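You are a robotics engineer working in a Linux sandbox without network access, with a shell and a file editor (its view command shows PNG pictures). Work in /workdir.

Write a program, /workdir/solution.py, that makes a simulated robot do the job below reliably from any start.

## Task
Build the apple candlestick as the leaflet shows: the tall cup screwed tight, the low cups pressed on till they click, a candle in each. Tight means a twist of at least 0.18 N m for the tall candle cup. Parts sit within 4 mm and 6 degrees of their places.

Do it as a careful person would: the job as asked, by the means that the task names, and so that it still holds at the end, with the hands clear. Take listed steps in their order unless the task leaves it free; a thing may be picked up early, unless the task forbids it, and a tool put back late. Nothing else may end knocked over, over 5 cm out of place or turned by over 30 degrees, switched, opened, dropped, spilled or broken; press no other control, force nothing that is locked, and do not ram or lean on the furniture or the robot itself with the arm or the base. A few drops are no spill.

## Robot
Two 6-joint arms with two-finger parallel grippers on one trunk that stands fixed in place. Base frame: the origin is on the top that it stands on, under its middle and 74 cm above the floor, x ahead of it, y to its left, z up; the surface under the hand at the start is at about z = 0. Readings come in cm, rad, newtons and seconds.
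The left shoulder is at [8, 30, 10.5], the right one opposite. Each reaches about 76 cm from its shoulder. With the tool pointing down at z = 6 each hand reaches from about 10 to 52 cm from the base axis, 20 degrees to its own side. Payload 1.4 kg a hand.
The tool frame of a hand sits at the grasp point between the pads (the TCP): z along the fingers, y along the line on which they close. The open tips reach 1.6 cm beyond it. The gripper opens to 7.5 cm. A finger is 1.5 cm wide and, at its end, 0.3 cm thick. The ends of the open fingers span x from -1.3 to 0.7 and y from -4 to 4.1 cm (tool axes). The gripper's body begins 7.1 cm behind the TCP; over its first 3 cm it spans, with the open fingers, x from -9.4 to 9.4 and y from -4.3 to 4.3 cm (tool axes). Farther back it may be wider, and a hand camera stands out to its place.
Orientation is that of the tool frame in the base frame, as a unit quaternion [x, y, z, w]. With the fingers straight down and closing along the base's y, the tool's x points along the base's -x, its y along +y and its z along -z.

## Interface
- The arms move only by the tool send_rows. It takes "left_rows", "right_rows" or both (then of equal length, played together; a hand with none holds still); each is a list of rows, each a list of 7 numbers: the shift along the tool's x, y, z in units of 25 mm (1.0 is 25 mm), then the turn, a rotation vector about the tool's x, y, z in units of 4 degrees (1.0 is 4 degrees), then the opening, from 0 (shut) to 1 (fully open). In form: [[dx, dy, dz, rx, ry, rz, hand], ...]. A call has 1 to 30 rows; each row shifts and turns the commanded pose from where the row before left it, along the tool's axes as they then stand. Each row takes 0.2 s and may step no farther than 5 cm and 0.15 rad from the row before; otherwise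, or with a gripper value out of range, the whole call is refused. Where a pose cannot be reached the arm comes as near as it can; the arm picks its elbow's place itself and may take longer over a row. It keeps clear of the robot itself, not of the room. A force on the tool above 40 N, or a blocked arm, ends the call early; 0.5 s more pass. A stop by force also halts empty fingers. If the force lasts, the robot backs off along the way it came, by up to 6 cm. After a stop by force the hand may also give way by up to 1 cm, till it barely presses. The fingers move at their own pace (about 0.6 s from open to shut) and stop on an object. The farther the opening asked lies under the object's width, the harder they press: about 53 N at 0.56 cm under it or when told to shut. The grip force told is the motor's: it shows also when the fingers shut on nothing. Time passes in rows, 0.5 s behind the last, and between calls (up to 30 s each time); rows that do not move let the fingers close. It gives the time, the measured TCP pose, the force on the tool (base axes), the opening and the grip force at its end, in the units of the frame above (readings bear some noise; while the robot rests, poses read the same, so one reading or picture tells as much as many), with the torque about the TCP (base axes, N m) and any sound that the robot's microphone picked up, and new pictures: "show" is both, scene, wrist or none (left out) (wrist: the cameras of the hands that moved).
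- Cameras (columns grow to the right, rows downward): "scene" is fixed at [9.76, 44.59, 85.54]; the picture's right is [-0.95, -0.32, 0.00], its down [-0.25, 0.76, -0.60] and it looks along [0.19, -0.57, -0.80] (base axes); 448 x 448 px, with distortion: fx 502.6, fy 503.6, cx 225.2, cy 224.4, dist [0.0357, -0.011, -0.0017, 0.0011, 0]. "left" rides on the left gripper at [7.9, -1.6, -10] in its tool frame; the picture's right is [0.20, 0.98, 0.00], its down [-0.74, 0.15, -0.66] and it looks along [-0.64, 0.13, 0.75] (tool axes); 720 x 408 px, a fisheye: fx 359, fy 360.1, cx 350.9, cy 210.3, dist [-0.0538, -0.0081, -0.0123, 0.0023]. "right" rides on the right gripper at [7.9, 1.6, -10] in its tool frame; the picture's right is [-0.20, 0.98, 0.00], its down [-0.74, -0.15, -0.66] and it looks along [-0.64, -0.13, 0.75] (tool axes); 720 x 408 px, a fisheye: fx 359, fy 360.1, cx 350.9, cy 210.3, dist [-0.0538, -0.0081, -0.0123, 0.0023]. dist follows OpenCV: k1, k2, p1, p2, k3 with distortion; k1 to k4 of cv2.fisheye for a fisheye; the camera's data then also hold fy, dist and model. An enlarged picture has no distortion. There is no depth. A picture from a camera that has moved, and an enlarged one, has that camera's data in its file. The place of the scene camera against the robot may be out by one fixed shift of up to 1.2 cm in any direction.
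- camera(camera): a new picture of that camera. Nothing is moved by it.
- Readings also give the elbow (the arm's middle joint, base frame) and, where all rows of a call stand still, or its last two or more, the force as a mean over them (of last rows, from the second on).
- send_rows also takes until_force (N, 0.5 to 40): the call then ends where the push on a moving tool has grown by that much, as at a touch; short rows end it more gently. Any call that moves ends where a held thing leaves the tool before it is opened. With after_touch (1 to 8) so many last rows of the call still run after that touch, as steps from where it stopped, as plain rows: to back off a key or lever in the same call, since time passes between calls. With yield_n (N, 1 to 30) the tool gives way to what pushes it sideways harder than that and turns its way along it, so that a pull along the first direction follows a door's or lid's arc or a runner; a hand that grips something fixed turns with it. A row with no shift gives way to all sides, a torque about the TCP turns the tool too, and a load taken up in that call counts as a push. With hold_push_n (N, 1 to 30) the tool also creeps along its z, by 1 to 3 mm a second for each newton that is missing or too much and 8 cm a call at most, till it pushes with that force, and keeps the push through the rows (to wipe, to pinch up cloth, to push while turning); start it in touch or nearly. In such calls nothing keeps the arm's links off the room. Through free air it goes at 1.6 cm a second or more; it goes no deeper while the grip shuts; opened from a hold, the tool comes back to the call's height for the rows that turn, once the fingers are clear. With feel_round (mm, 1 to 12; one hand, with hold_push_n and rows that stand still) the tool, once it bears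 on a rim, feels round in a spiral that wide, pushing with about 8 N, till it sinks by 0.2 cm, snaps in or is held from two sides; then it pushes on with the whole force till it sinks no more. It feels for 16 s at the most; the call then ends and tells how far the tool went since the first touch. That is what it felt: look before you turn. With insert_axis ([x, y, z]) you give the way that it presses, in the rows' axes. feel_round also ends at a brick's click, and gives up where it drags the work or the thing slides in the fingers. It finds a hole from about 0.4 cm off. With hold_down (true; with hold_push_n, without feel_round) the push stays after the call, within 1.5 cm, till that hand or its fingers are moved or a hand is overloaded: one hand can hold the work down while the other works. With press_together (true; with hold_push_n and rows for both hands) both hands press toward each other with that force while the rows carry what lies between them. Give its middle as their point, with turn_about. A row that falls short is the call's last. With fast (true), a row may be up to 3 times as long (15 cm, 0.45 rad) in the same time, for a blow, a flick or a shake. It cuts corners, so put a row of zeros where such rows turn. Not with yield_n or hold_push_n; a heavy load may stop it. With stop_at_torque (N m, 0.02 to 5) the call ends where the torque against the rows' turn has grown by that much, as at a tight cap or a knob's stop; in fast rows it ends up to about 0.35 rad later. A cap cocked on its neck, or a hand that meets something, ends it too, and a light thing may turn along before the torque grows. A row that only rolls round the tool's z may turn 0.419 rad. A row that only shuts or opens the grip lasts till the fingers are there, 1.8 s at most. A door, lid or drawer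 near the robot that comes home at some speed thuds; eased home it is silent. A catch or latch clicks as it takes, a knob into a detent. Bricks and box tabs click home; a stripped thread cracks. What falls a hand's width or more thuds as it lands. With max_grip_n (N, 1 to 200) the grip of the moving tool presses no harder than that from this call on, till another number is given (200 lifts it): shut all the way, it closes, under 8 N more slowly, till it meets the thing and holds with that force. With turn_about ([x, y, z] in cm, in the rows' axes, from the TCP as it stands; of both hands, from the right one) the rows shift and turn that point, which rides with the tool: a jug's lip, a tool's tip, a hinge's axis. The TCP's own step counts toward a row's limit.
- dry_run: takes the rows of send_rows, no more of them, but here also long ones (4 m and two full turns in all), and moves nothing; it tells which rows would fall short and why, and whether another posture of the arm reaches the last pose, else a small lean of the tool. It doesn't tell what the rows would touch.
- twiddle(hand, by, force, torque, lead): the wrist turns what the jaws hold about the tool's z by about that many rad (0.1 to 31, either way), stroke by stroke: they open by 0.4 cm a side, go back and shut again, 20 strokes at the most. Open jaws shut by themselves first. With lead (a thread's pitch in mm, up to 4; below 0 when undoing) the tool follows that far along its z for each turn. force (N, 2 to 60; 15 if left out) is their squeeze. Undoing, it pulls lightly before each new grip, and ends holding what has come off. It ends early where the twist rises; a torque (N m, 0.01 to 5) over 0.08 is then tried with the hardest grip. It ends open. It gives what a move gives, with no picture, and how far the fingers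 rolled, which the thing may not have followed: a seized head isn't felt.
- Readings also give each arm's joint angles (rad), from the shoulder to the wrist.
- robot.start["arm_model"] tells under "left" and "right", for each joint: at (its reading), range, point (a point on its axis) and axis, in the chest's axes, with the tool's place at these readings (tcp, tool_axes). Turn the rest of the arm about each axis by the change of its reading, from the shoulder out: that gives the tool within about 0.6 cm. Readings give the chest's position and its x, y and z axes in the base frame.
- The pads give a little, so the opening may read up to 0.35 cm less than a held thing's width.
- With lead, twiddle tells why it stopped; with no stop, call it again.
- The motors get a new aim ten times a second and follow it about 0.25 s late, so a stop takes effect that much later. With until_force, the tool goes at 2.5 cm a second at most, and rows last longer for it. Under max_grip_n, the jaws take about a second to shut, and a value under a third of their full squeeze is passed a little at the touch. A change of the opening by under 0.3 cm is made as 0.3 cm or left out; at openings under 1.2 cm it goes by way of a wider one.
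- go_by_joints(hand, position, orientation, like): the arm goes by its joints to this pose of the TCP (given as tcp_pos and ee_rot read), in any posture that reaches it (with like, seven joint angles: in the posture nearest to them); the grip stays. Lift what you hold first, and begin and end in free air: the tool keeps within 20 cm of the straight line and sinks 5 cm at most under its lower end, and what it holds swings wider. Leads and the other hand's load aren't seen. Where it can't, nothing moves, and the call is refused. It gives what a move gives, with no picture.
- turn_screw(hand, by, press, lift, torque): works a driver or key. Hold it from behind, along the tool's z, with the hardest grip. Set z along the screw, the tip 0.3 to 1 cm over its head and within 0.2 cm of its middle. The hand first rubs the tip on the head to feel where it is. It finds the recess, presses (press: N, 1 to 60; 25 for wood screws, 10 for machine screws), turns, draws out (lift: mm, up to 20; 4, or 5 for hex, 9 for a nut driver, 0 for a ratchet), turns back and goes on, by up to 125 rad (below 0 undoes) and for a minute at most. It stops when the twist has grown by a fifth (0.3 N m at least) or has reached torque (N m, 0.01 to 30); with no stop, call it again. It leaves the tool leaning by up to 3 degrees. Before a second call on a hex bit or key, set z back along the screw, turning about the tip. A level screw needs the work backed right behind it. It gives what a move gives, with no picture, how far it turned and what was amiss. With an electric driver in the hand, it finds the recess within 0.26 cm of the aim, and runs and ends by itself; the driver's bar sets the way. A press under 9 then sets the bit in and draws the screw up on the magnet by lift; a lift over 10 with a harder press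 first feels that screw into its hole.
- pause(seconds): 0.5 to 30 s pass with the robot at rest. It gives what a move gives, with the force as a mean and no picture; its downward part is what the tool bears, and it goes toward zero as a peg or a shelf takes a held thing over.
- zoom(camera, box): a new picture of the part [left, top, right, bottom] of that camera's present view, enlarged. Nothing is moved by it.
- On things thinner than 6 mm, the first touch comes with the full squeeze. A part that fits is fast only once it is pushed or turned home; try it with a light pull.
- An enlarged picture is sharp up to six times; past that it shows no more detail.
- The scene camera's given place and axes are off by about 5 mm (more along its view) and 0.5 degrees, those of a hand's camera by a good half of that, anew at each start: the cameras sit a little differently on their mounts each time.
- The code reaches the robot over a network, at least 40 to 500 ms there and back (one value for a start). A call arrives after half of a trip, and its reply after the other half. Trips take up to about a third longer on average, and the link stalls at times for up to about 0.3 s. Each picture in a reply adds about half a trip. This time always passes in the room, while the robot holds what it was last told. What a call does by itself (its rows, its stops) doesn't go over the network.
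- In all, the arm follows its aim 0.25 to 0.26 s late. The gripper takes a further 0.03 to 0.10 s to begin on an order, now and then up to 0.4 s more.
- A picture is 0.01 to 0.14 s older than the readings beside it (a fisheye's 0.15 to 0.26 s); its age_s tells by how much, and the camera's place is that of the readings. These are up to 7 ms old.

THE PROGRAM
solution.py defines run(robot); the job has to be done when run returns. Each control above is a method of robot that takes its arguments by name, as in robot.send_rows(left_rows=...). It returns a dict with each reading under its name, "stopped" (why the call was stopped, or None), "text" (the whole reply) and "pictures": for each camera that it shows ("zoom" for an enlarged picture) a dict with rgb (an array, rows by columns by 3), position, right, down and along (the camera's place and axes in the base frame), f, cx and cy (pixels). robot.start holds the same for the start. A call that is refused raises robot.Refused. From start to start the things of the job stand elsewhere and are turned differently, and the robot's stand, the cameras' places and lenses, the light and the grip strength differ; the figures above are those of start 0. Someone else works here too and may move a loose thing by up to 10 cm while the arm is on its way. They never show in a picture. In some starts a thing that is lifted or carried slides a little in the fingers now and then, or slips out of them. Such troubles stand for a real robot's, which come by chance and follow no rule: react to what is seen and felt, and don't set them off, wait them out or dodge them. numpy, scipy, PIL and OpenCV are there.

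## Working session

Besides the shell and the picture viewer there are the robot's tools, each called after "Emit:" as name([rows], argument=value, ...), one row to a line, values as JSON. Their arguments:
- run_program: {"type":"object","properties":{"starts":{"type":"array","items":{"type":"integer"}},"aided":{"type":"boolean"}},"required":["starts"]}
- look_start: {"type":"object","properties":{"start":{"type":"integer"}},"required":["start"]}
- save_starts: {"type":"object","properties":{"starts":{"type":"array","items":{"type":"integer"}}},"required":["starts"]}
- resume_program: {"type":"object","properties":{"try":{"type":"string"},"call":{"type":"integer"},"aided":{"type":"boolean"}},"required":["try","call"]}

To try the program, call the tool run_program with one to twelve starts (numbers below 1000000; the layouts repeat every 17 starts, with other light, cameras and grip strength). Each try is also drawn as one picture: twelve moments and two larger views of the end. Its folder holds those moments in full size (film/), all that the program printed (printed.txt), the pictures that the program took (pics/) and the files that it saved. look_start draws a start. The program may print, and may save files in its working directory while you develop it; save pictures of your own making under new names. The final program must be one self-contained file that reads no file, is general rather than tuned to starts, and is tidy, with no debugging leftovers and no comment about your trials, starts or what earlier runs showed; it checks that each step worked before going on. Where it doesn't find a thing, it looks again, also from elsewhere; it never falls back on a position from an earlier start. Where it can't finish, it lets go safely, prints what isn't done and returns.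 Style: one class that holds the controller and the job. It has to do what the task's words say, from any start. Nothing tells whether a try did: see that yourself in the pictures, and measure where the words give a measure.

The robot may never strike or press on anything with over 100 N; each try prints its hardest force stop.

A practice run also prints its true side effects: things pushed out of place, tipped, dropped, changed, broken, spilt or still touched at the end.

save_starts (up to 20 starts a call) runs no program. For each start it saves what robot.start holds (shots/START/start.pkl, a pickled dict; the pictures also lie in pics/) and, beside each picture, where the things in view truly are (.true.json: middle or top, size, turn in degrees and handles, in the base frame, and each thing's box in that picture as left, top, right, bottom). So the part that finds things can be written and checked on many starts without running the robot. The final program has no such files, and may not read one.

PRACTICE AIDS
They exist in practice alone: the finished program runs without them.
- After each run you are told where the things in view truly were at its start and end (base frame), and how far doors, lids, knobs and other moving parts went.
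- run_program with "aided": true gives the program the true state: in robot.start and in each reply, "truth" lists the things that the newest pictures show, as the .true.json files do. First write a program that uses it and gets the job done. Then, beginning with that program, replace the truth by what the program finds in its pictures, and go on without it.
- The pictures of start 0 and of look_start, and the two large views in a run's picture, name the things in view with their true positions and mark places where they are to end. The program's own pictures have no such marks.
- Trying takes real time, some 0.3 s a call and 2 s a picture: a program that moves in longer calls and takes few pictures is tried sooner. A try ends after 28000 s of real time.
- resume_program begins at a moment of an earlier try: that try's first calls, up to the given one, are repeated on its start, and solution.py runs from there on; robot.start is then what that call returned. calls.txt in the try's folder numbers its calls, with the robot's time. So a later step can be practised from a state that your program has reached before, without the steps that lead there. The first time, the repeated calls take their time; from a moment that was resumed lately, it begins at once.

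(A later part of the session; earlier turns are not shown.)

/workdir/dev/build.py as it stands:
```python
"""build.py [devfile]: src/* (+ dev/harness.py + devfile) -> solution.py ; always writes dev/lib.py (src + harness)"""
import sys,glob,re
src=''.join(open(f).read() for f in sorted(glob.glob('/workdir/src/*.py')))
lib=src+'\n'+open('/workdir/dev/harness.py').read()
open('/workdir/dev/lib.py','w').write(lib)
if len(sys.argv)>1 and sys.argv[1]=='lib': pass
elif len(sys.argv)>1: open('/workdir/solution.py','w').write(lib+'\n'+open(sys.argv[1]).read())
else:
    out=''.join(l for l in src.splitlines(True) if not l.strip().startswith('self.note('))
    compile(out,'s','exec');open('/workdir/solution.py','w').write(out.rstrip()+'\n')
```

View /workdir/runs/032_start116/film.png

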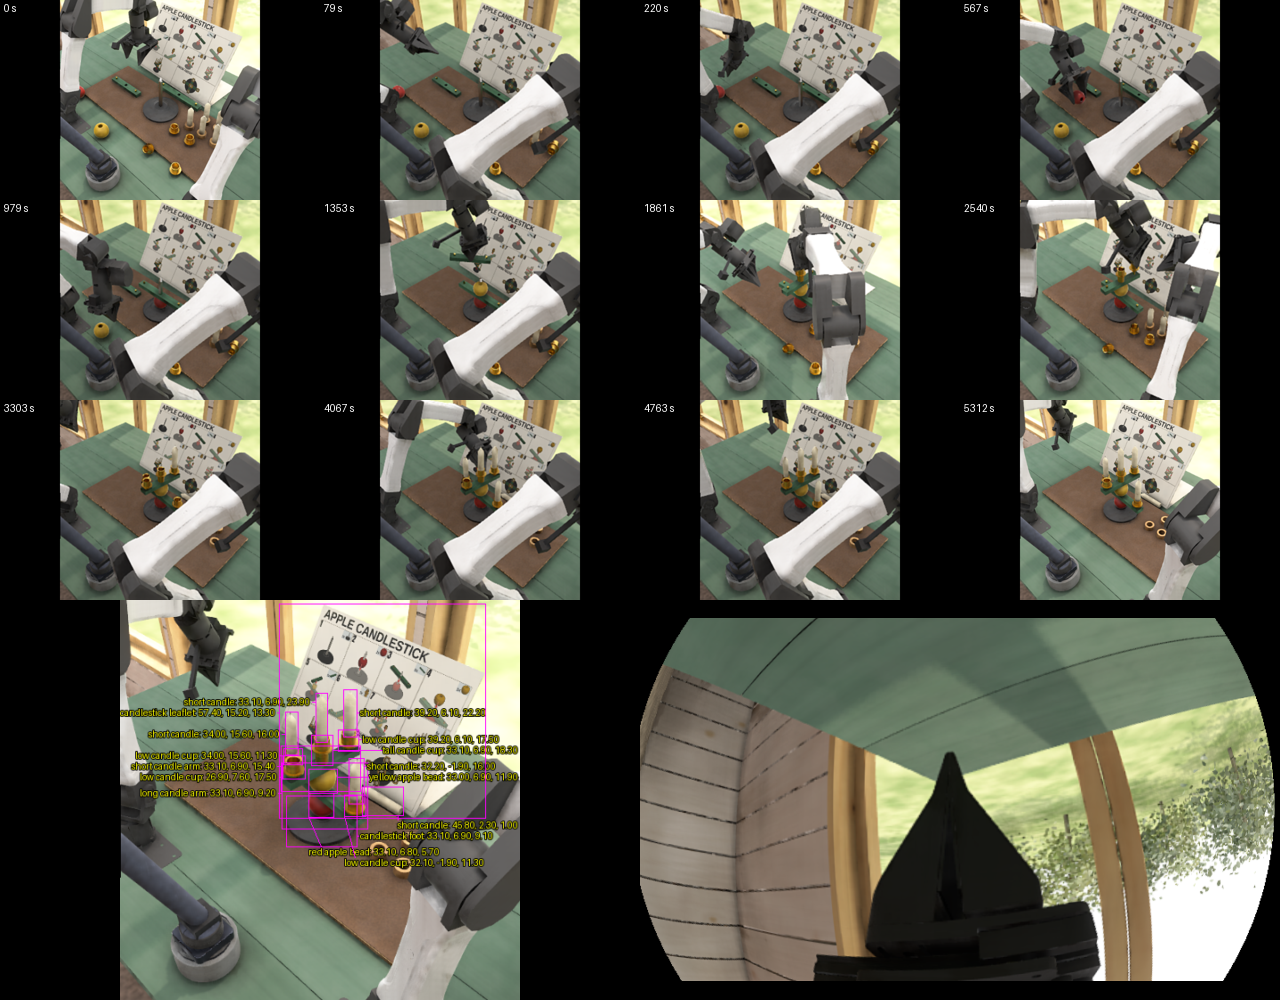

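```bash
cd /workdir; cp -r src src_032; python3 dev/build.py; python3 dev/lint.py; awk 'length>120' solution.py | wc -l; wc -l solution.py; grep -nE "note|TESTDROP|truth|open\(|pickle|traceback" solution.py | head; sed -n 1,560p solution.py
```

```text
unused def __init__
attrs never read set()
no docstring ['bar_shape', 'foot_shape', 'colours_at', '__init__']
0
2103 solution.py
"""Builds the apple candlestick with two arms.

The arms first calibrate themselves from their own pictures. Every part is then found by fitting
its outline in the hand cameras, taken with a planned grasp, lined up by sight and checked in place.
Lengths are in cm, angles in rad, forces in N and torques in N m; poses are 4 x 4 matrices.
"""
from contextlib import suppress
from functools import lru_cache
from itertools import combinations, product
from types import SimpleNamespace as Record

import cv2
import numpy as np
from numpy.linalg import inv, norm
from scipy import ndimage
from scipy.linalg import block_diag
from scipy.sparse.csgraph import dijkstra
from scipy.spatial import ConvexHull
from scipy.spatial.transform import Rotation

DEG = np.pi / 180
X, Y, Z = np.eye(3)


# ---------------------------------------------------------------- geometry

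def unit(v):
    return v / np.maximum(norm(v, axis=-1, keepdims=True), 1e-12)


def skew(v):
    return np.cross(np.eye(3), np.asarray(v, float)[..., None, :])


def spin(axis, angle):
    """Rotation matrices about a unit axis."""
    k, angle = skew(axis), np.asarray(angle, float)[..., None, None]
    return np.eye(3) + np.sin(angle) * k + (1 - np.cos(angle)) * (k @ k)


def rot(vector):
    return spin(unit(vector), norm(vector, axis=-1))


def rotvec(matrix):
    matrix = matrix[..., :3, :3]
    return Rotation.from_matrix(matrix.reshape(-1, 3, 3)).as_rotvec().reshape(matrix.shape[:-1])


def angle_between(a, b):
    return np.arccos(np.clip((unit(a) * unit(b)).sum(-1), -1, 1))


def pose(turn=np.eye(3), at=(0, 0, 0)):
    turn, at = np.asarray(turn, float), np.asarray(at, float)
    out = np.zeros(np.broadcast_shapes(turn.shape[:-2], at.shape[:-1]) + (4, 4))
    out[..., :3, :3], out[..., :3, 3], out[..., 3, 3] = turn, at, 1
    return out


def shifted(frame, by):
    return pose(at=by) @ frame


def apply(frame, points):
    """Points (n x 3) of a frame, or of each of many frames, in the frame's parent."""
    return np.asarray(points) @ np.swapaxes(frame[..., :3, :3], -1, -2) + frame[..., None, :3, 3]


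def heading(v):
    return np.arctan2(v[..., 1], v[..., 0])


def wrap(angle, period=2 * np.pi):
    return (angle + period / 2) % period - period / 2


def convex(points):
    """A convex solid, kept as its corners, its faces' planes and a sphere round it."""
    points = np.asarray(points, float)
    planes = ConvexHull(points).equations
    planes = planes[np.unique(planes.round(3), axis=0, return_index=True)[1]]
    centre = (points.min(0) + points.max(0)) / 2
    return Record(points=points, planes=planes, centre=centre, radius=norm(points - centre, axis=1).max())


def box(low, high):
    return convex(list(product(*zip(low, high))))


def ring(radius, height, count):
    angle = (np.arange(count) + 0.5) * 2 * np.pi / count
    return np.c_[radius * np.cos(angle), radius * np.sin(angle), np.full(count, height)]


def turned(profile, count=16):
    """A convex solid of revolution from (radius, height) pairs."""
    return convex(np.vstack([ring(radius, height, count) for radius, height in profile]))


def moved(solids, frame):
    back = inv(frame)
    return [Record(points=apply(frame, solid.points), planes=solid.planes @ back, radius=solid.radius,
                   centre=frame[:3, :3] @ solid.centre + frame[:3, 3]) for solid in solids]


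def shrunk(solids, length):
    return [Record(**{**vars(solid), "planes": solid.planes + [0, 0, 0, length]}) for solid in solids]


def distance(points, solids, far=10.0):
    """Roughly how far each point is outside the solids (never too much), up to `far`."""
    flat = points.reshape(-1, 3)
    out = np.full(len(flat), far)
    low, high, square = flat.min(0), flat.max(0), (flat ** 2).sum(1)
    for solid in solids:
        reach = solid.radius + far
        if norm(solid.centre - np.clip(solid.centre, low, high)) < reach:
            near = np.flatnonzero(square - flat @ (2 * solid.centre) < reach ** 2 - solid.centre @ solid.centre)
            out[near] = np.minimum(out[near], (solid.planes[:, :3] @ flat[near].T + solid.planes[:, 3:]).max(0))
    return out.reshape(points.shape[:-1])


def hidden(eye, points, solids, grow=0.0):
    """Which points the solids, grown by some length, hide from the eye."""
    out = np.zeros(len(points), bool)
    if not solids or not len(points):
        return out
    rays = points - eye
    centres = np.array([solid.centre for solid in solids]) - eye
    along = np.clip(unit(rays) @ centres.T, 0, None)
    near = (centres ** 2).sum(1) - along ** 2 < np.array([solid.radius + 2 * abs(grow) for solid in solids]) ** 2
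    for k in np.flatnonzero(near.any(0)):
        planes = solids[k].planes
        speed = rays[near[:, k]] @ planes[:, :3].T + 1e-12
        cut = (grow - planes[:, :3] @ eye - planes[:, 3]) / speed
        enter, leave = np.where(speed < 0, cut, 0).max(1), np.where(speed > 0, cut, 1).min(1)
        out[near[:, k]] |= np.maximum(enter, 0) < np.minimum(leave, 1)
    return out


def projection_slope(points):
    """The derivative of (x / z, y / z) by each point."""
    out = np.zeros((len(points), 2, 3))
    out[:, 0, 0] = out[:, 1, 1] = 1 / points[:, 2]
    out[:, :, 2] = -points[:, :2] / points[:, 2:] ** 2
    return out


def project(view, points):
    """Pixels and depths of points in a view."""
    local = (points - view.pose[:3, 3]) @ view.pose[:3, :3]
    return local[..., :2] / np.maximum(local[..., 2:], 1e-3) * view.f + view.centre, local[..., 2]


def sample(image, pixels):
    """The image's values at an (n, m, 2) array of pixels; zero outside it."""
    return cv2.remap(image, np.clip(pixels, -9, 9999).astype(np.float32), None, cv2.INTER_LINEAR)


# ---------------------------------------------------------------- the arms' kinematics

SIDE = {"left": 1, "right": -1}
JOINT_AXES = np.array([Z, Y, Y, Y, -Z, X])
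JOINT_STEPS = np.array([[6, 0, 10.5], [2, 0, 0], [0, 0, 26.4], [24.5, 0, 6], [7.4, 0, 0], [0, 0, 0]])
TOOL = pose([[0, 0, 1], [0, 1, 0], [-1, 0, 0]], [16.63, 0, -4.4])
JOINT_LOW = np.array([-2.55, -1.536, -1.536, -1.536, -1.536, -2.059])
JOINT_HIGH = np.array([2.55, 2.059, 1.483, 1.536, 1.536, 2.059])
STIFFNESS = np.array([80, 80, 80, 10, 10, 10])
FRICTION_LAG = np.array([0.30, 0.52, 0.48, 0.42, 0.40, 0.42]) * DEG
LINK_MASSES = [(1, 1.3, [0, 0, 13]), (2, 1.0, [12, 0, 5]), (3, 0.85, [6.7, 0, 0]), (5, 0.7, [8, 0, 0])]

# An arm's errors: six joint offsets, the give of its large and of its small joints under load
# (rad per N m), and the turn and shift of its camera on the mount.
ERROR_MEAN = np.array([0] * 6 + [0.0015, 0.002] + [0] * 6)
ERROR_SPREAD = np.array([0.04, 0.01, 0.02, 0.06, 0.06, 0.06, 0.0005, 0.004] + [0.005] * 3 + [0.35] * 3)
JOINT_PLAY = np.array([0.15, 0.05, 0.05, 0.12, 0.15, 0.12]) * DEG


def link_frames(side, q):
    """Frames of the six links and of the tool, for one or many sets of joint angles."""
    q = np.asarray(q, float)
    steps = pose(spin(JOINT_AXES, q), JOINT_STEPS)
    frames = [pose(at=[0, 30 * side, 0]) @ steps[..., 0, :, :]]
    for k in range(1, 6):
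        frames.append(frames[-1] @ steps[..., k, :, :])
    return np.stack(frames + [frames[-1] @ TOOL], axis=-3)


def forward(side, q):
    return link_frames(side, q)[..., 6, :, :]


def inverse(side, tool):
    """Joint angles for one or many tool poses; not a number where the arm is too short."""
    wrist = tool @ inv(TOOL)
    at = wrist[..., :3, 3] - JOINT_STEPS[0] - [0, 30 * side, 0]
    swing = heading(at)
    turn = spin(Z, -swing) @ wrist[..., :3, :3]
    pitch = wrap(np.arctan2(-turn[..., 2, 0], turn[..., 0, 0]) - 2) + 2
    yaw = -np.arcsin(np.clip(turn[..., 1, 0], -1, 1))
    roll = np.arctan2(-turn[..., 1, 2], turn[..., 1, 1])
    out = norm(at[..., :2], axis=-1) - JOINT_STEPS[1, 0] - JOINT_STEPS[4, 0] * np.cos(pitch)
    up = at[..., 2] + JOINT_STEPS[4, 0] * np.sin(pitch)
    upper, fore, span = JOINT_STEPS[2, 2], norm(JOINT_STEPS[3]), np.hypot(out, up)
    cosine = (upper ** 2 + span ** 2 - fore ** 2) / (2 * upper * span)
    shoulder = np.arctan2(out, up) - np.arccos(np.where(abs(cosine) < 1, cosine, np.nan))
    reach = (np.arctan2(upper * np.cos(shoulder) - up, out - upper * np.sin(shoulder))
             + np.arctan2(JOINT_STEPS[3, 2], JOINT_STEPS[3, 0]))
    return np.stack([swing, shoulder, reach - shoulder, pitch - reach, yaw, roll], axis=-1)


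def joint_room(q):
    """How far the joints are from their ends, and the arm from the postures in which it loses a freedom."""
    room = np.minimum(q - JOINT_LOW, JOINT_HIGH - q).min(-1)
    pitches = np.cumsum(q[..., 1:4], -1)
    wrist_out = JOINT_STEPS[1, 0] + np.cos(pitches) @ JOINT_STEPS[2:5, 0] + np.sin(pitches) @ JOINT_STEPS[2:5, 2]
    rooms = [room, q[..., 2] + 1.0, 1.42 - abs(q[..., 4]), (wrist_out - 6.5) / 30]
    return np.nan_to_num(np.minimum.reduce(rooms), nan=-1)


def jacobian(side, q, point):
    """The motion of a point of the tool (cm) and the tool's turn, for each joint's turn."""
    frames = link_frames(side, q)[..., :6, :, :]
    axes = (frames[..., :3, :3] @ JOINT_AXES[:, :, None])[..., 0]
    lever = np.asarray(point)[..., None, :] - frames[..., :3, 3]
    return np.swapaxes(np.concatenate([np.cross(axes, lever), axes], -1), -1, -2)


def joint_error(side, q, errors):
    """By how much the joints truly stand off their motors' readings."""
    frames = link_frames(side, q)
    axes = (frames[..., :6, :3, :3] @ JOINT_AXES[:, :, None])[..., 0]
    load = 0
    for link, mass, centre in LINK_MASSES:
        lever = apply(frames[..., link, :, :], [centre]) - frames[..., :6, :3, 3]
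        load = load + (np.cross(lever, -0.098 * mass * Z) * axes).sum(-1) * (np.arange(6) <= link)
    return errors[..., :6] + np.repeat(errors[..., 6:8], 3, axis=-1) * load


def camera_mount(nominal, errors):
    return nominal @ pose(rot(errors[..., 8:11]), errors[..., 11:14])


def leaning(towards, lean, roll=0):
    """Tool axes with the fingers tipped from straight down towards a heading, then rolled."""
    return spin(Z, towards) @ spin(-Y, lean) @ np.diag([-1, 1, -1]) @ spin(Z, roll)


CAMERA_MOUNT = {"left": pose(rot(np.array([-0.5995, -0.4885, 1.3038])), [7.9, -1.6, -10]),
                "right": pose(rot(np.array([-0.5148, -0.6330, 1.6897])), [7.9, 1.6, -10])}
PARK = np.array([-0.4, -0.6, 0.1, 1.3, 0, 0])
REST = np.array([-0.4, 0.1, 0.2, 0.7, 0, 0])
LOOKOUT_RANGE = [-1.0, -1.3, -0.85, -0.5, -1.4, -1.95], [2.2, 1.2, 1.3, 1.55, 1.4, 1.95]
SURVEY = np.array([
    [-0.43, -0.29, 0.04, 1.32, -0.10, -0.75], [-0.32, -0.85, 0.45, 1.00, -0.58, -1.74],
    [0.57, -0.34, 0.40, 1.25, 0.87, -1.79], [1.01, 0.04, 0.09, 1.30, 0.83, -1.80],
    [1.19, 0.19, -0.04, 1.23, 1.13, -1.89], [0.93, -0.63, 0.53, 1.37, 1.04, -1.43],
    [1.02, -0.78, 0.41, 1.34, 0.40, -0.97], [1.17, 0.06, -0.30, 1.36, 0.13, -0.07],
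    [0.81, -0.06, -0.30, 1.38, 0.32, 1.49], [0.25, 0.14, -0.07, 1.39, -0.79, 1.44],
    [-0.18, -0.61, 0.52, 1.33, -1.04, 1.42], [0.51, -0.74, 0.43, 1.14, 0.16, 1.30]])

# The robot's shape: as solids (link, solid) for what it hides, and as balls for what it might touch.
ARM_SOLIDS = [(0, turned([(5.5, -10.5), (5.5, 4)], 8)), (1, turned([(5, 0), (5, 30)], 8)),
              (2, box([-3, -4, -3], [28, 4, 10])), (3, box([-3, -4, -3], [11, 4, 9])),
              (4, box([-4, -3, -3], [8, 3, 3])), (6, box([-9.9, -4.3, -8.8], [0.7, 4.3, -6.3])),
              (6, box([-9.7, -2.2, -11], [-7, 2.2, -8.8]))]
CAMERA_SOLIDS = [box([-1.3, -1.3, -3.6], [1.3, 1.3, -0.5])]
FINGER_SOLIDS = [
    convex([[x, y, z] for back, thick, z in [(-0.6, 0.3, 1.6), (-3.3, 0.85, -1.2)]
            for x in (back, 0.65) for y in (0, thick)]),
    convex([[x, y, z] for back, thick, z in [(-3.3, 0.85, -1.2), (-6.3, 2.1, -4.1)]
            for x in (back, 0.65) for y in (0, thick)]),
    convex([[x, y, z] for back, thick, z in [(-6.3, 2.1, -4.1), (-9.4, 2.6, -5.3), (-9.4, 2.6, -7)]
            for x in (back, 0.65) for y in (0, thick)])]
STAND = ([box([-40, -90, -9], [100, 90, 0])] + moved([turned([(6.3, 0), (6.3, 12), (8, 60)])], pose(at=[-1, 0, 0]))
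         + [box([2.3, 30 * side - 10.5, 0], [9.7, 30 * side + 10.5, 2]) for side in SIDE.values()])


def balls(start, end, count):
    return np.linspace(start, end, count)


ARM_BALLS = np.vstack([balls([1, 0, 0, 8, 6], [1, 0, 0, 26.4, 6], 4),
                       balls([2, 3, 0, 6, 5.5], [2, 24.5, 0, 6, 5.5], 6),
                       balls([3, 0, 0, 0, 5.5], [3, 7.4, 0, 6, 5.5], 3),
                       balls([4, -1, 0, 0, 4], [4, 5.5, 0, 0, 3.2], 4),
                       balls([6, -0.4, -3.4, -7.5, 1.5], [6, -0.4, 3.4, -7.5, 1.5], 5),
                       balls([6, -8.5, -3, -8.2, 2.3], [6, -8.5, 3, -8.2, 2.3], 3),
                       balls([6, -1, 0, -12.2, 1], [6, 7, 0, -11.7, 2], 5)])
CAMERA_BALLS = balls([0, 0, -1.5, 2.5], [0, 0, -2.7, 2.5], 2)
FINGER_BALLS = np.vstack([balls([0.4, 0.15, 1.35, 0.25], [0.2, 0.42, -1.2, 0.5], 5),
                          balls([-0.5, 0.15, 1.35, 0.25], [-2.7, 0.42, -1.2, 0.5], 6),
                          balls([0.1, 0.6, -2.1, 0.7], [-0.4, 1.3, -5.8, 1.5], 4),
                          balls([-3.3, 0.6, -2.1, 0.7], [-5.9, 1.2, -5.3, 1.4], 4),
                          balls([-3, 1.3, -5.8, 1.5], [-8.3, 1.3, -6.2, 1.5], 2),
                          balls([-0.7, 0.3, 0, 0.35], [-2.3, 0.9, -3.4, 1.0], 4)])


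# ---------------------------------------------------------------- the parts

# The proportions of red, green and blue to which each camera's median colour is balanced.
DAYLIGHT = np.array([1, 1, 0.87])


def ramp(value, zero, one):
    return np.clip((value - zero) / (one - zero), 0, 1)


def likeness(rgb, colour):
    """How much pixels look like a material's colour, from 0 to 1."""
    red, green, blue = np.moveaxis(rgb.astype(np.float32) + 4, -1, 0)
    if colour == "yellow":
        return ramp((green - blue) / red + 0.24 * ramp(green, 235, 255), 0.26, 0.38) * ramp(green / red, 1.12, 1.02)
    if colour == "red":
        return ramp((2 * green - blue) / red, 0.8, 0.68) * ramp(green / red, 0.8, 0.68)
    if colour == "green":
        return ramp(red / green, 0.85, 0.72)
    if colour == "wax":
        creamy = ramp(abs(blue / green - 0.87), 0.14, 0.08) * ramp(abs(green / red - 0.95), 0.11, 0.07)
        return creamy * ramp(red, 55, 80)
    if colour == "iron":
        return ramp(abs(green / red - 1), 0.16, 0.08) * ramp(red, 150, 120)
    if colour == "brown":
        return ramp(abs(green / red - 0.76), 0.17, 0.11) * ramp((green - blue) / red, 0.28, 0.2)
    return np.ones_like(red)


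def edges(profile, colour, spacing, sides=48, stretch=(1, 1), at=(0, 0, 0)):
    """Points along the edges of a surface turned from (radius, height) pairs; with four sides it is square.

    Gives the colour and, for each point, its place, its edge's direction and the normals on either side.
    """
    grid = np.stack([ring(radius / np.cos(np.pi / sides), height, sides) for radius, height in profile])
    grid = grid * [*stretch, 1] + at
    onward = np.roll(grid, -1, 1)
    faces = unit(np.cross(onward[1:] - grid[:-1], grid[1:] - onward[:-1]))
    around = np.stack([grid[1:-1], (onward - grid)[1:-1], faces[:-1], faces[1:]], 2)
    upward = np.stack([grid[:-1], np.diff(grid, axis=0), faces, np.roll(faces, 1, 1)], 2).swapaxes(0, 1)
    found = np.vstack([around.reshape(-1, 4, 3), upward.reshape(-1, 4, 3)])
    found = found[angle_between(found[:, 2], found[:, 3]) > 0.01]
    ends = np.r_[0, np.cumsum(norm(found[:, 1], axis=1))]
    share, index = np.modf(np.interp(np.arange(spacing / 2, ends[-1], spacing), ends, np.arange(len(ends))))
    found = found[index.astype(int)]
    found[:, 0] += share[:, None] * found[:, 1]
    found[:, 1] = unit(found[:, 1])
    return colour, found


def make_shape(outline, solids, **more):
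    """A part's edges, by which it is seen, and its solids, which take up room."""
    corners = np.vstack([solid.points for solid in solids])
    middle = (corners.min(0) + corners.max(0)) / 2
    skin = np.vstack([corners] + [points[:, 0] for _, points in outline])
    skin = skin[np.unique(np.round(skin / 1.2), axis=0, return_index=True)[1]]
    return Record(outline=outline, solids=solids, corners=corners, skin=skin, middle=middle, colour=outline[0][0],
                  radius=norm(corners - middle, axis=1).max(), height=corners[:, 2].max(), **more)


def cup_shape(stem, flange):
    top = flange + 2.3
    profile = [(0.41, 0.2), (0.41, 0.12), (0.53, 0), (stem, 0), (stem, flange), (1.85, flange), (1.85, flange + 0.3),
               (1.35, flange + 0.3), (1.35, top), (1.2, top), (1.04, top - 0.16), (1.04, top - 0.25)]
    return make_shape([edges(profile, "yellow", 0.25)], [turned(profile[k:k + 2]) for k in (3, 5, 7)])


def bead_shape(colour):
    profile = [(1.2, 0), (2.05, 0.6), (2.6, 1.7), (2.7, 2.88), (2.35, 4.02), (1.5, 4.6)]
    return make_shape([edges([(1, 0), *profile, (1, 4.6)], colour, 0.25),
                       edges([(0.78, 0.3), (0.78, 0.22), (0.98, 0), (1.1, 0)], colour, 0.2),
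                       edges([(1, 4.6), (0.77, 4.6), (0.77, 4.5)], colour, 0.15)], [turned(profile)])


def bar_shape(length):
    pegs = np.array([[side * (length / 2 - 1.8), 0, BAR_THICKNESS] for side in (1, -1)])
    peg = [(0.38, 0), (0.38, 0.81), (0.29, 0.9)]
    outline = [edges([(0.1, 0), (1, 0), (1, BAR_THICKNESS), (0.1, BAR_THICKNESS)], "green", 0.6, 4, (length / 2, 1.4)),
               edges([(1, BAR_THICKNESS), (0.54, BAR_THICKNESS), (0.54, 0), (1, 0)], None, 0.2, 4)]
    outline += [edges([(0.5, 0), *peg, (0.1, 0.9)], "yellow", 0.2, at=at) for at in pegs]
    solids = [box([-length / 2, -1.4, 0], [length / 2, 1.4, BAR_THICKNESS])]
    return make_shape(outline, solids + [moved([turned(peg)], pose(at=at))[0] for at in pegs], pegs=pegs)


def foot_shape():
    disc = [(7, 0), (7, 0.7), (2.4, 2.2)]
    post = [(1, 2.2), (0.5, 2.2), (0.5, 14.38), (0.38, 14.5), (0.3, 14.5)]
    thread = [(0.38, 14.5), (0.38, 15.59), (0.31, 15.7)]
    return make_shape([edges([(6, 0), *disc, (2, 2.2)], "iron", 0.8, 96), edges(post, None, 0.25, 4),
                       edges([*thread, (0.1, 15.7)], None, 0.08)],
                      [turned(disc, 24), box([-0.5, -0.5, 2.2], [0.5, 0.5, 14.4]), turned(thread)])


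def candle_shape():
    profile = [(1, 0), (1, 8.85), (0.27, 10)]
    return make_shape([edges([(0.1, 0), *profile, (0.1, 10)], "wax", 0.25)], [turned(profile)])


BOARD_TOP, BAR_THICKNESS = 1.2, 1.6
SHAPES = {
    "board": make_shape([edges([(0.1, 0), (1, 0), (1, BOARD_TOP), (0.1, BOARD_TOP)], "brown", 1.5, 4, (32, 13))],
                        [box([-32, -13, -BOARD_TOP], [32, 13, BOARD_TOP])]),
    "holder": make_shape([edges([(2, 0), (1.7, 0), (1.7, 1.8), (1.07, 1.8), (1.07, 1.7)], None, 0.4)],
                         [turned([(1.7, 0), (1.7, 1.8)])]),
    "foot": foot_shape(), "red bead": bead_shape("red"), "yellow bead": bead_shape("yellow"),
    "long bar": bar_shape(21.2), "short bar": bar_shape(16.0),
    "tall cup": cup_shape(1.2, 2.8), "low cup": cup_shape(0.9, 1.1), "candle": candle_shape()}


def make_part(kind, frame):
    """A part. `place` is where it is being taken, `base` what it has been brought over or put on."""
    return Record(kind=kind, shape=SHAPES[kind], pose=frame, last_pose=None, members=[],
                  place=None, base=None, tries=0, felt_home=False, done=False)


def copy_of(part, frame):
    return Record(**{**vars(part), "pose": frame})


def combined(members):
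    """Several parts as one rigid part, in the frame of the first."""
    outline, solids = [], []
    for part in members:
        frame = inv(members[0].pose) @ part.pose
        outline += [(colour, points @ frame[:3, :3].T + np.outer([1, 0, 0, 0], frame[:3, 3]))
                    for colour, points in part.shape.outline]
        solids += moved(part.shape.solids, frame)
    return Record(**{**vars(members[0]), "shape": make_shape(outline, solids), "members": members})


def make_place(frame, base=None, entry=0.0, dislike=0.0, steep=0.3, beside=(), threaded=False, drop=0.0):
    """Where a part is or may go.

    It meets its base, if it has one, at `entry` above that pose. It is let go at `drop` above it.
    `steep` tells how much the hand should come from above; `beside` are parts that it must come close to.
    `squeeze` tells how far the hand may push squat loose parts aside.
    """
    return Record(pose=shifted(frame, drop * Z), base=base, bases=[base, *beside], drop=drop, entry=entry - drop,
                  seat=inv(base.pose) @ shifted(frame, drop * Z) if base else None, dislike=dislike, steep=steep,
                  rise=entry - drop + 1.5 if base else 3.0, threaded=threaded, squeeze=0.0)


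def middle_of(part):
    return apply(part.pose, [part.shape.middle])[0]


# What goes on the post, in the leaflet's order, and at what height above the foot's underside.
STACK = {"red bead": 2.2, "long bar": 6.8, "yellow bead": 8.4, "short bar": 13.0, "tall cup": 14.6}
KIT = ["board", "foot", *STACK] + ["low cup"] * 4 + ["candle"] * 5
SEARCH_ORDER = [["board"], ["foot"], ["candle"], ["red bead"], ["low cup", "tall cup", "yellow bead"],
                ["long bar"], ["short bar"]]
SOCKET_DEPTH, PITCH = 2.0, 0.125
TIGHT = 0.18


# ---------------------------------------------------------------- fitting outlines to pictures

OFFSETS = np.arange(-11, 12)


def reduced(view, level):
    """The view's picture, halved in size so many times."""
    if level not in view.maps:
        view.maps[level] = cv2.pyrDown(reduced(view, level - 1)) if level else cv2.GaussianBlur(view.rgb, (3, 3), 0.6)
    return view.maps[level]


def visible_outline(view, part, screens):
    """The part's outline in a view: points, outward directions, whether they are rims, and colours."""
    eye = view.pose[:3, 3]
    local_eye = (eye - part.pose[:3, 3]) @ part.pose[:3, :3]
    found = np.vstack([points for _, points in part.shape.outline])
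    piece = np.repeat(np.arange(len(part.shape.outline)), [len(points) for _, points in part.shape.outline])
    sight = unit(local_eye - found[:, 0])
    facing = (np.einsum("nki,ni->nk", found[:, 2:], sight) > 0).sum(1)
    sharp = (found[:, 2] * found[:, 3]).sum(1) < 0.75
    keep = np.flatnonzero(((facing == 1) | (facing == 2) & sharp) & (abs((found[:, 1] * sight).sum(1)) < 0.96))
    pixels, depth = project(view, apply(part.pose, found[keep, 0]))
    keep = keep[(sample(view.valid, pixels[None])[0] > 0) & (depth > 2)]
    keep = keep[~hidden(local_eye, found[keep, 0] + 0.4 * sight[keep], part.shape.solids, -0.02)]
    keep = keep[~hidden(eye, apply(part.pose, found[keep, 0] + 0.8 * sight[keep]), screens)]
    keep = keep[~hidden(eye, apply(part.pose, found[keep, 0]), view.robot, 0.2)]
    outward = np.cross(found[keep, 1], sight[keep])
    outward *= np.where((outward * found[keep, 2:].sum(1)).sum(1) < 0, -1, 1)[:, None]
    return apply(part.pose, found[keep, 0]), unit(outward) @ part.pose[:3, :3].T, facing[keep] == 1, piece[keep]


def edge_evidence(view, part, screens, step):
    """Looks across the part's outline in steps of about that length, for edges that run along it."""
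    points, outward, rim, piece = visible_outline(view, part, screens)
    if len(points) < 8:
        return None
    pixels, depth = project(view, points)
    normal = unit((outward @ view.pose[:3, :3])[:, :2])
    stride = max(step * view.f / np.median(depth), 1.0)
    level = int(np.log2(stride) + 0.3)
    across = pixels[:, None] + stride * OFFSETS[:, None] * normal[:, None]
    along = 1.5 * stride * normal[:, None, ::-1] * [1, -1]
    strips = np.array([sample(reduced(view, level), (across + side * along) / 2 ** level) for side in (-1, 0, 1)])
    light = np.log(strips.astype(np.float32) + 25)
    slope = norm(np.gradient(light.mean(0), axis=1), axis=-1)
    clutter = norm(light[2] - light[0], axis=-1) / 3
    before, here, after = slope[:, 2:-4], slope[:, 3:-3], slope[:, 4:-2]
    strength = here ** 2 / (here ** 2 + 0.035 ** 2 + 6 * clutter[:, 3:-3] ** 2) * ((here >= before) & (here > after))
    strength *= ndimage.minimum_filter1d(sample(view.valid, across), 5, axis=1)[:, 3:-3]
    favour = np.ones_like(strength)
    for k, (colour, _) in enumerate(part.shape.outline):
        if colour and (piece == k).any():
            like = likeness(strips[1, piece == k], colour)
            inner, outer = (like[:, 1:-5] + like[:, 2:-4]) / 2, (like[:, 4:-2] + like[:, 5:-1]) / 2
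            favour[piece == k] = 0.3 + np.where(rim[piece == k, None], 0.7 * inner + 2 * np.maximum(inner - outer, 0),
                                                0.7 * np.maximum(inner, outer))
    peak = np.clip(0.5 * (after - before) / np.maximum(2 * here - before - after, 1e-6), -0.5, 0.5)
    lens = projection_slope((points - view.pose[:3, 3]) @ view.pose[:3, :3]) @ view.pose[:3, :3].T
    push = np.einsum("ni,nij->nj", normal, lens) * view.f / stride
    return Record(strength=strength * favour, offset=OFFSETS[3:-3] + peak, push=push,
                  slope=np.c_[push, np.cross(points - middle_of(part), push)])


def fit(views, parts, spreads, steps, screens=(), slack=0.2, nudge=0.0):
    """Moves the parts till their outlines lie on the edges in the views, searching from coarse to fine steps.

    A spread tells how far a part may be off its present pose: three shifts and three turns. Each view may
    itself be shifted by its slack. The search begins off the present poses by the nudge, in spreads.
    Sets each part's scores (the share of its outline that each view confirms), its counts (of outline
    points in each view) and its score over all views. Gives the sum of the squared moves, in spreads.
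    """
    size = 6 * len(parts)
    give = np.r_[np.ravel(spreads), np.repeat(np.broadcast_to(slack, len(views)), 3)]
    views = [Record(**vars(view)) for view in views]

    def move_all(change):
        for part, move in zip(parts, change[:size].reshape(-1, 6)):
            middle = middle_of(part)
            part.pose = pose(rot(move[3:]), middle + move[:3]) @ shifted(part.pose, -middle)
        for view, move in zip(views, change[size:].reshape(-1, 3)):
            view.pose = shifted(view.pose, move)

    total = np.r_[nudge * give[:size], np.zeros(3 * len(views))]
    move_all(total)
    for step in steps:
        found, slopes = {}, []
        for (i, part), (j, view) in product(enumerate(parts), enumerate(views)):
            others = [solid for each in parts if each is not part for solid in moved(each.shape.solids, each.pose)]
            if evidence := edge_evidence(view, part, others + list(screens), step):
                found[i, j] = evidence
                slopes.append(np.zeros((len(evidence.push), len(give))))
                slopes[-1][:, 6 * i:6 * i + 6] = evidence.slope
                slopes[-1][:, size + 3 * j:size + 3 * j + 3] = -evidence.push
        for part in parts:
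            part.scores, part.counts, part.score = np.zeros(len(views)), np.zeros(len(views)), 0.0
        if not found:
            break
        slope, change = np.vstack(slopes), np.zeros(len(give))
        strength = np.vstack([each.strength for each in found.values()])
        offset = np.vstack([each.offset for each in found.values()])
        for width in (3.5, 2.8, 2.2, 1.7, 1.3, 1.1):
            match = strength * np.exp(-0.5 * ((offset - (slope @ change)[:, None]) / width) ** 2)
            match /= (match.sum(1, keepdims=True) + 0.4) * (2 * width) ** 2
            hold = (slope.T * match.sum(1)) @ slope + np.diag(give ** -2.0)
            change = np.linalg.solve(hold, slope.T @ (match * offset).sum(1) - total / give ** 2)
```

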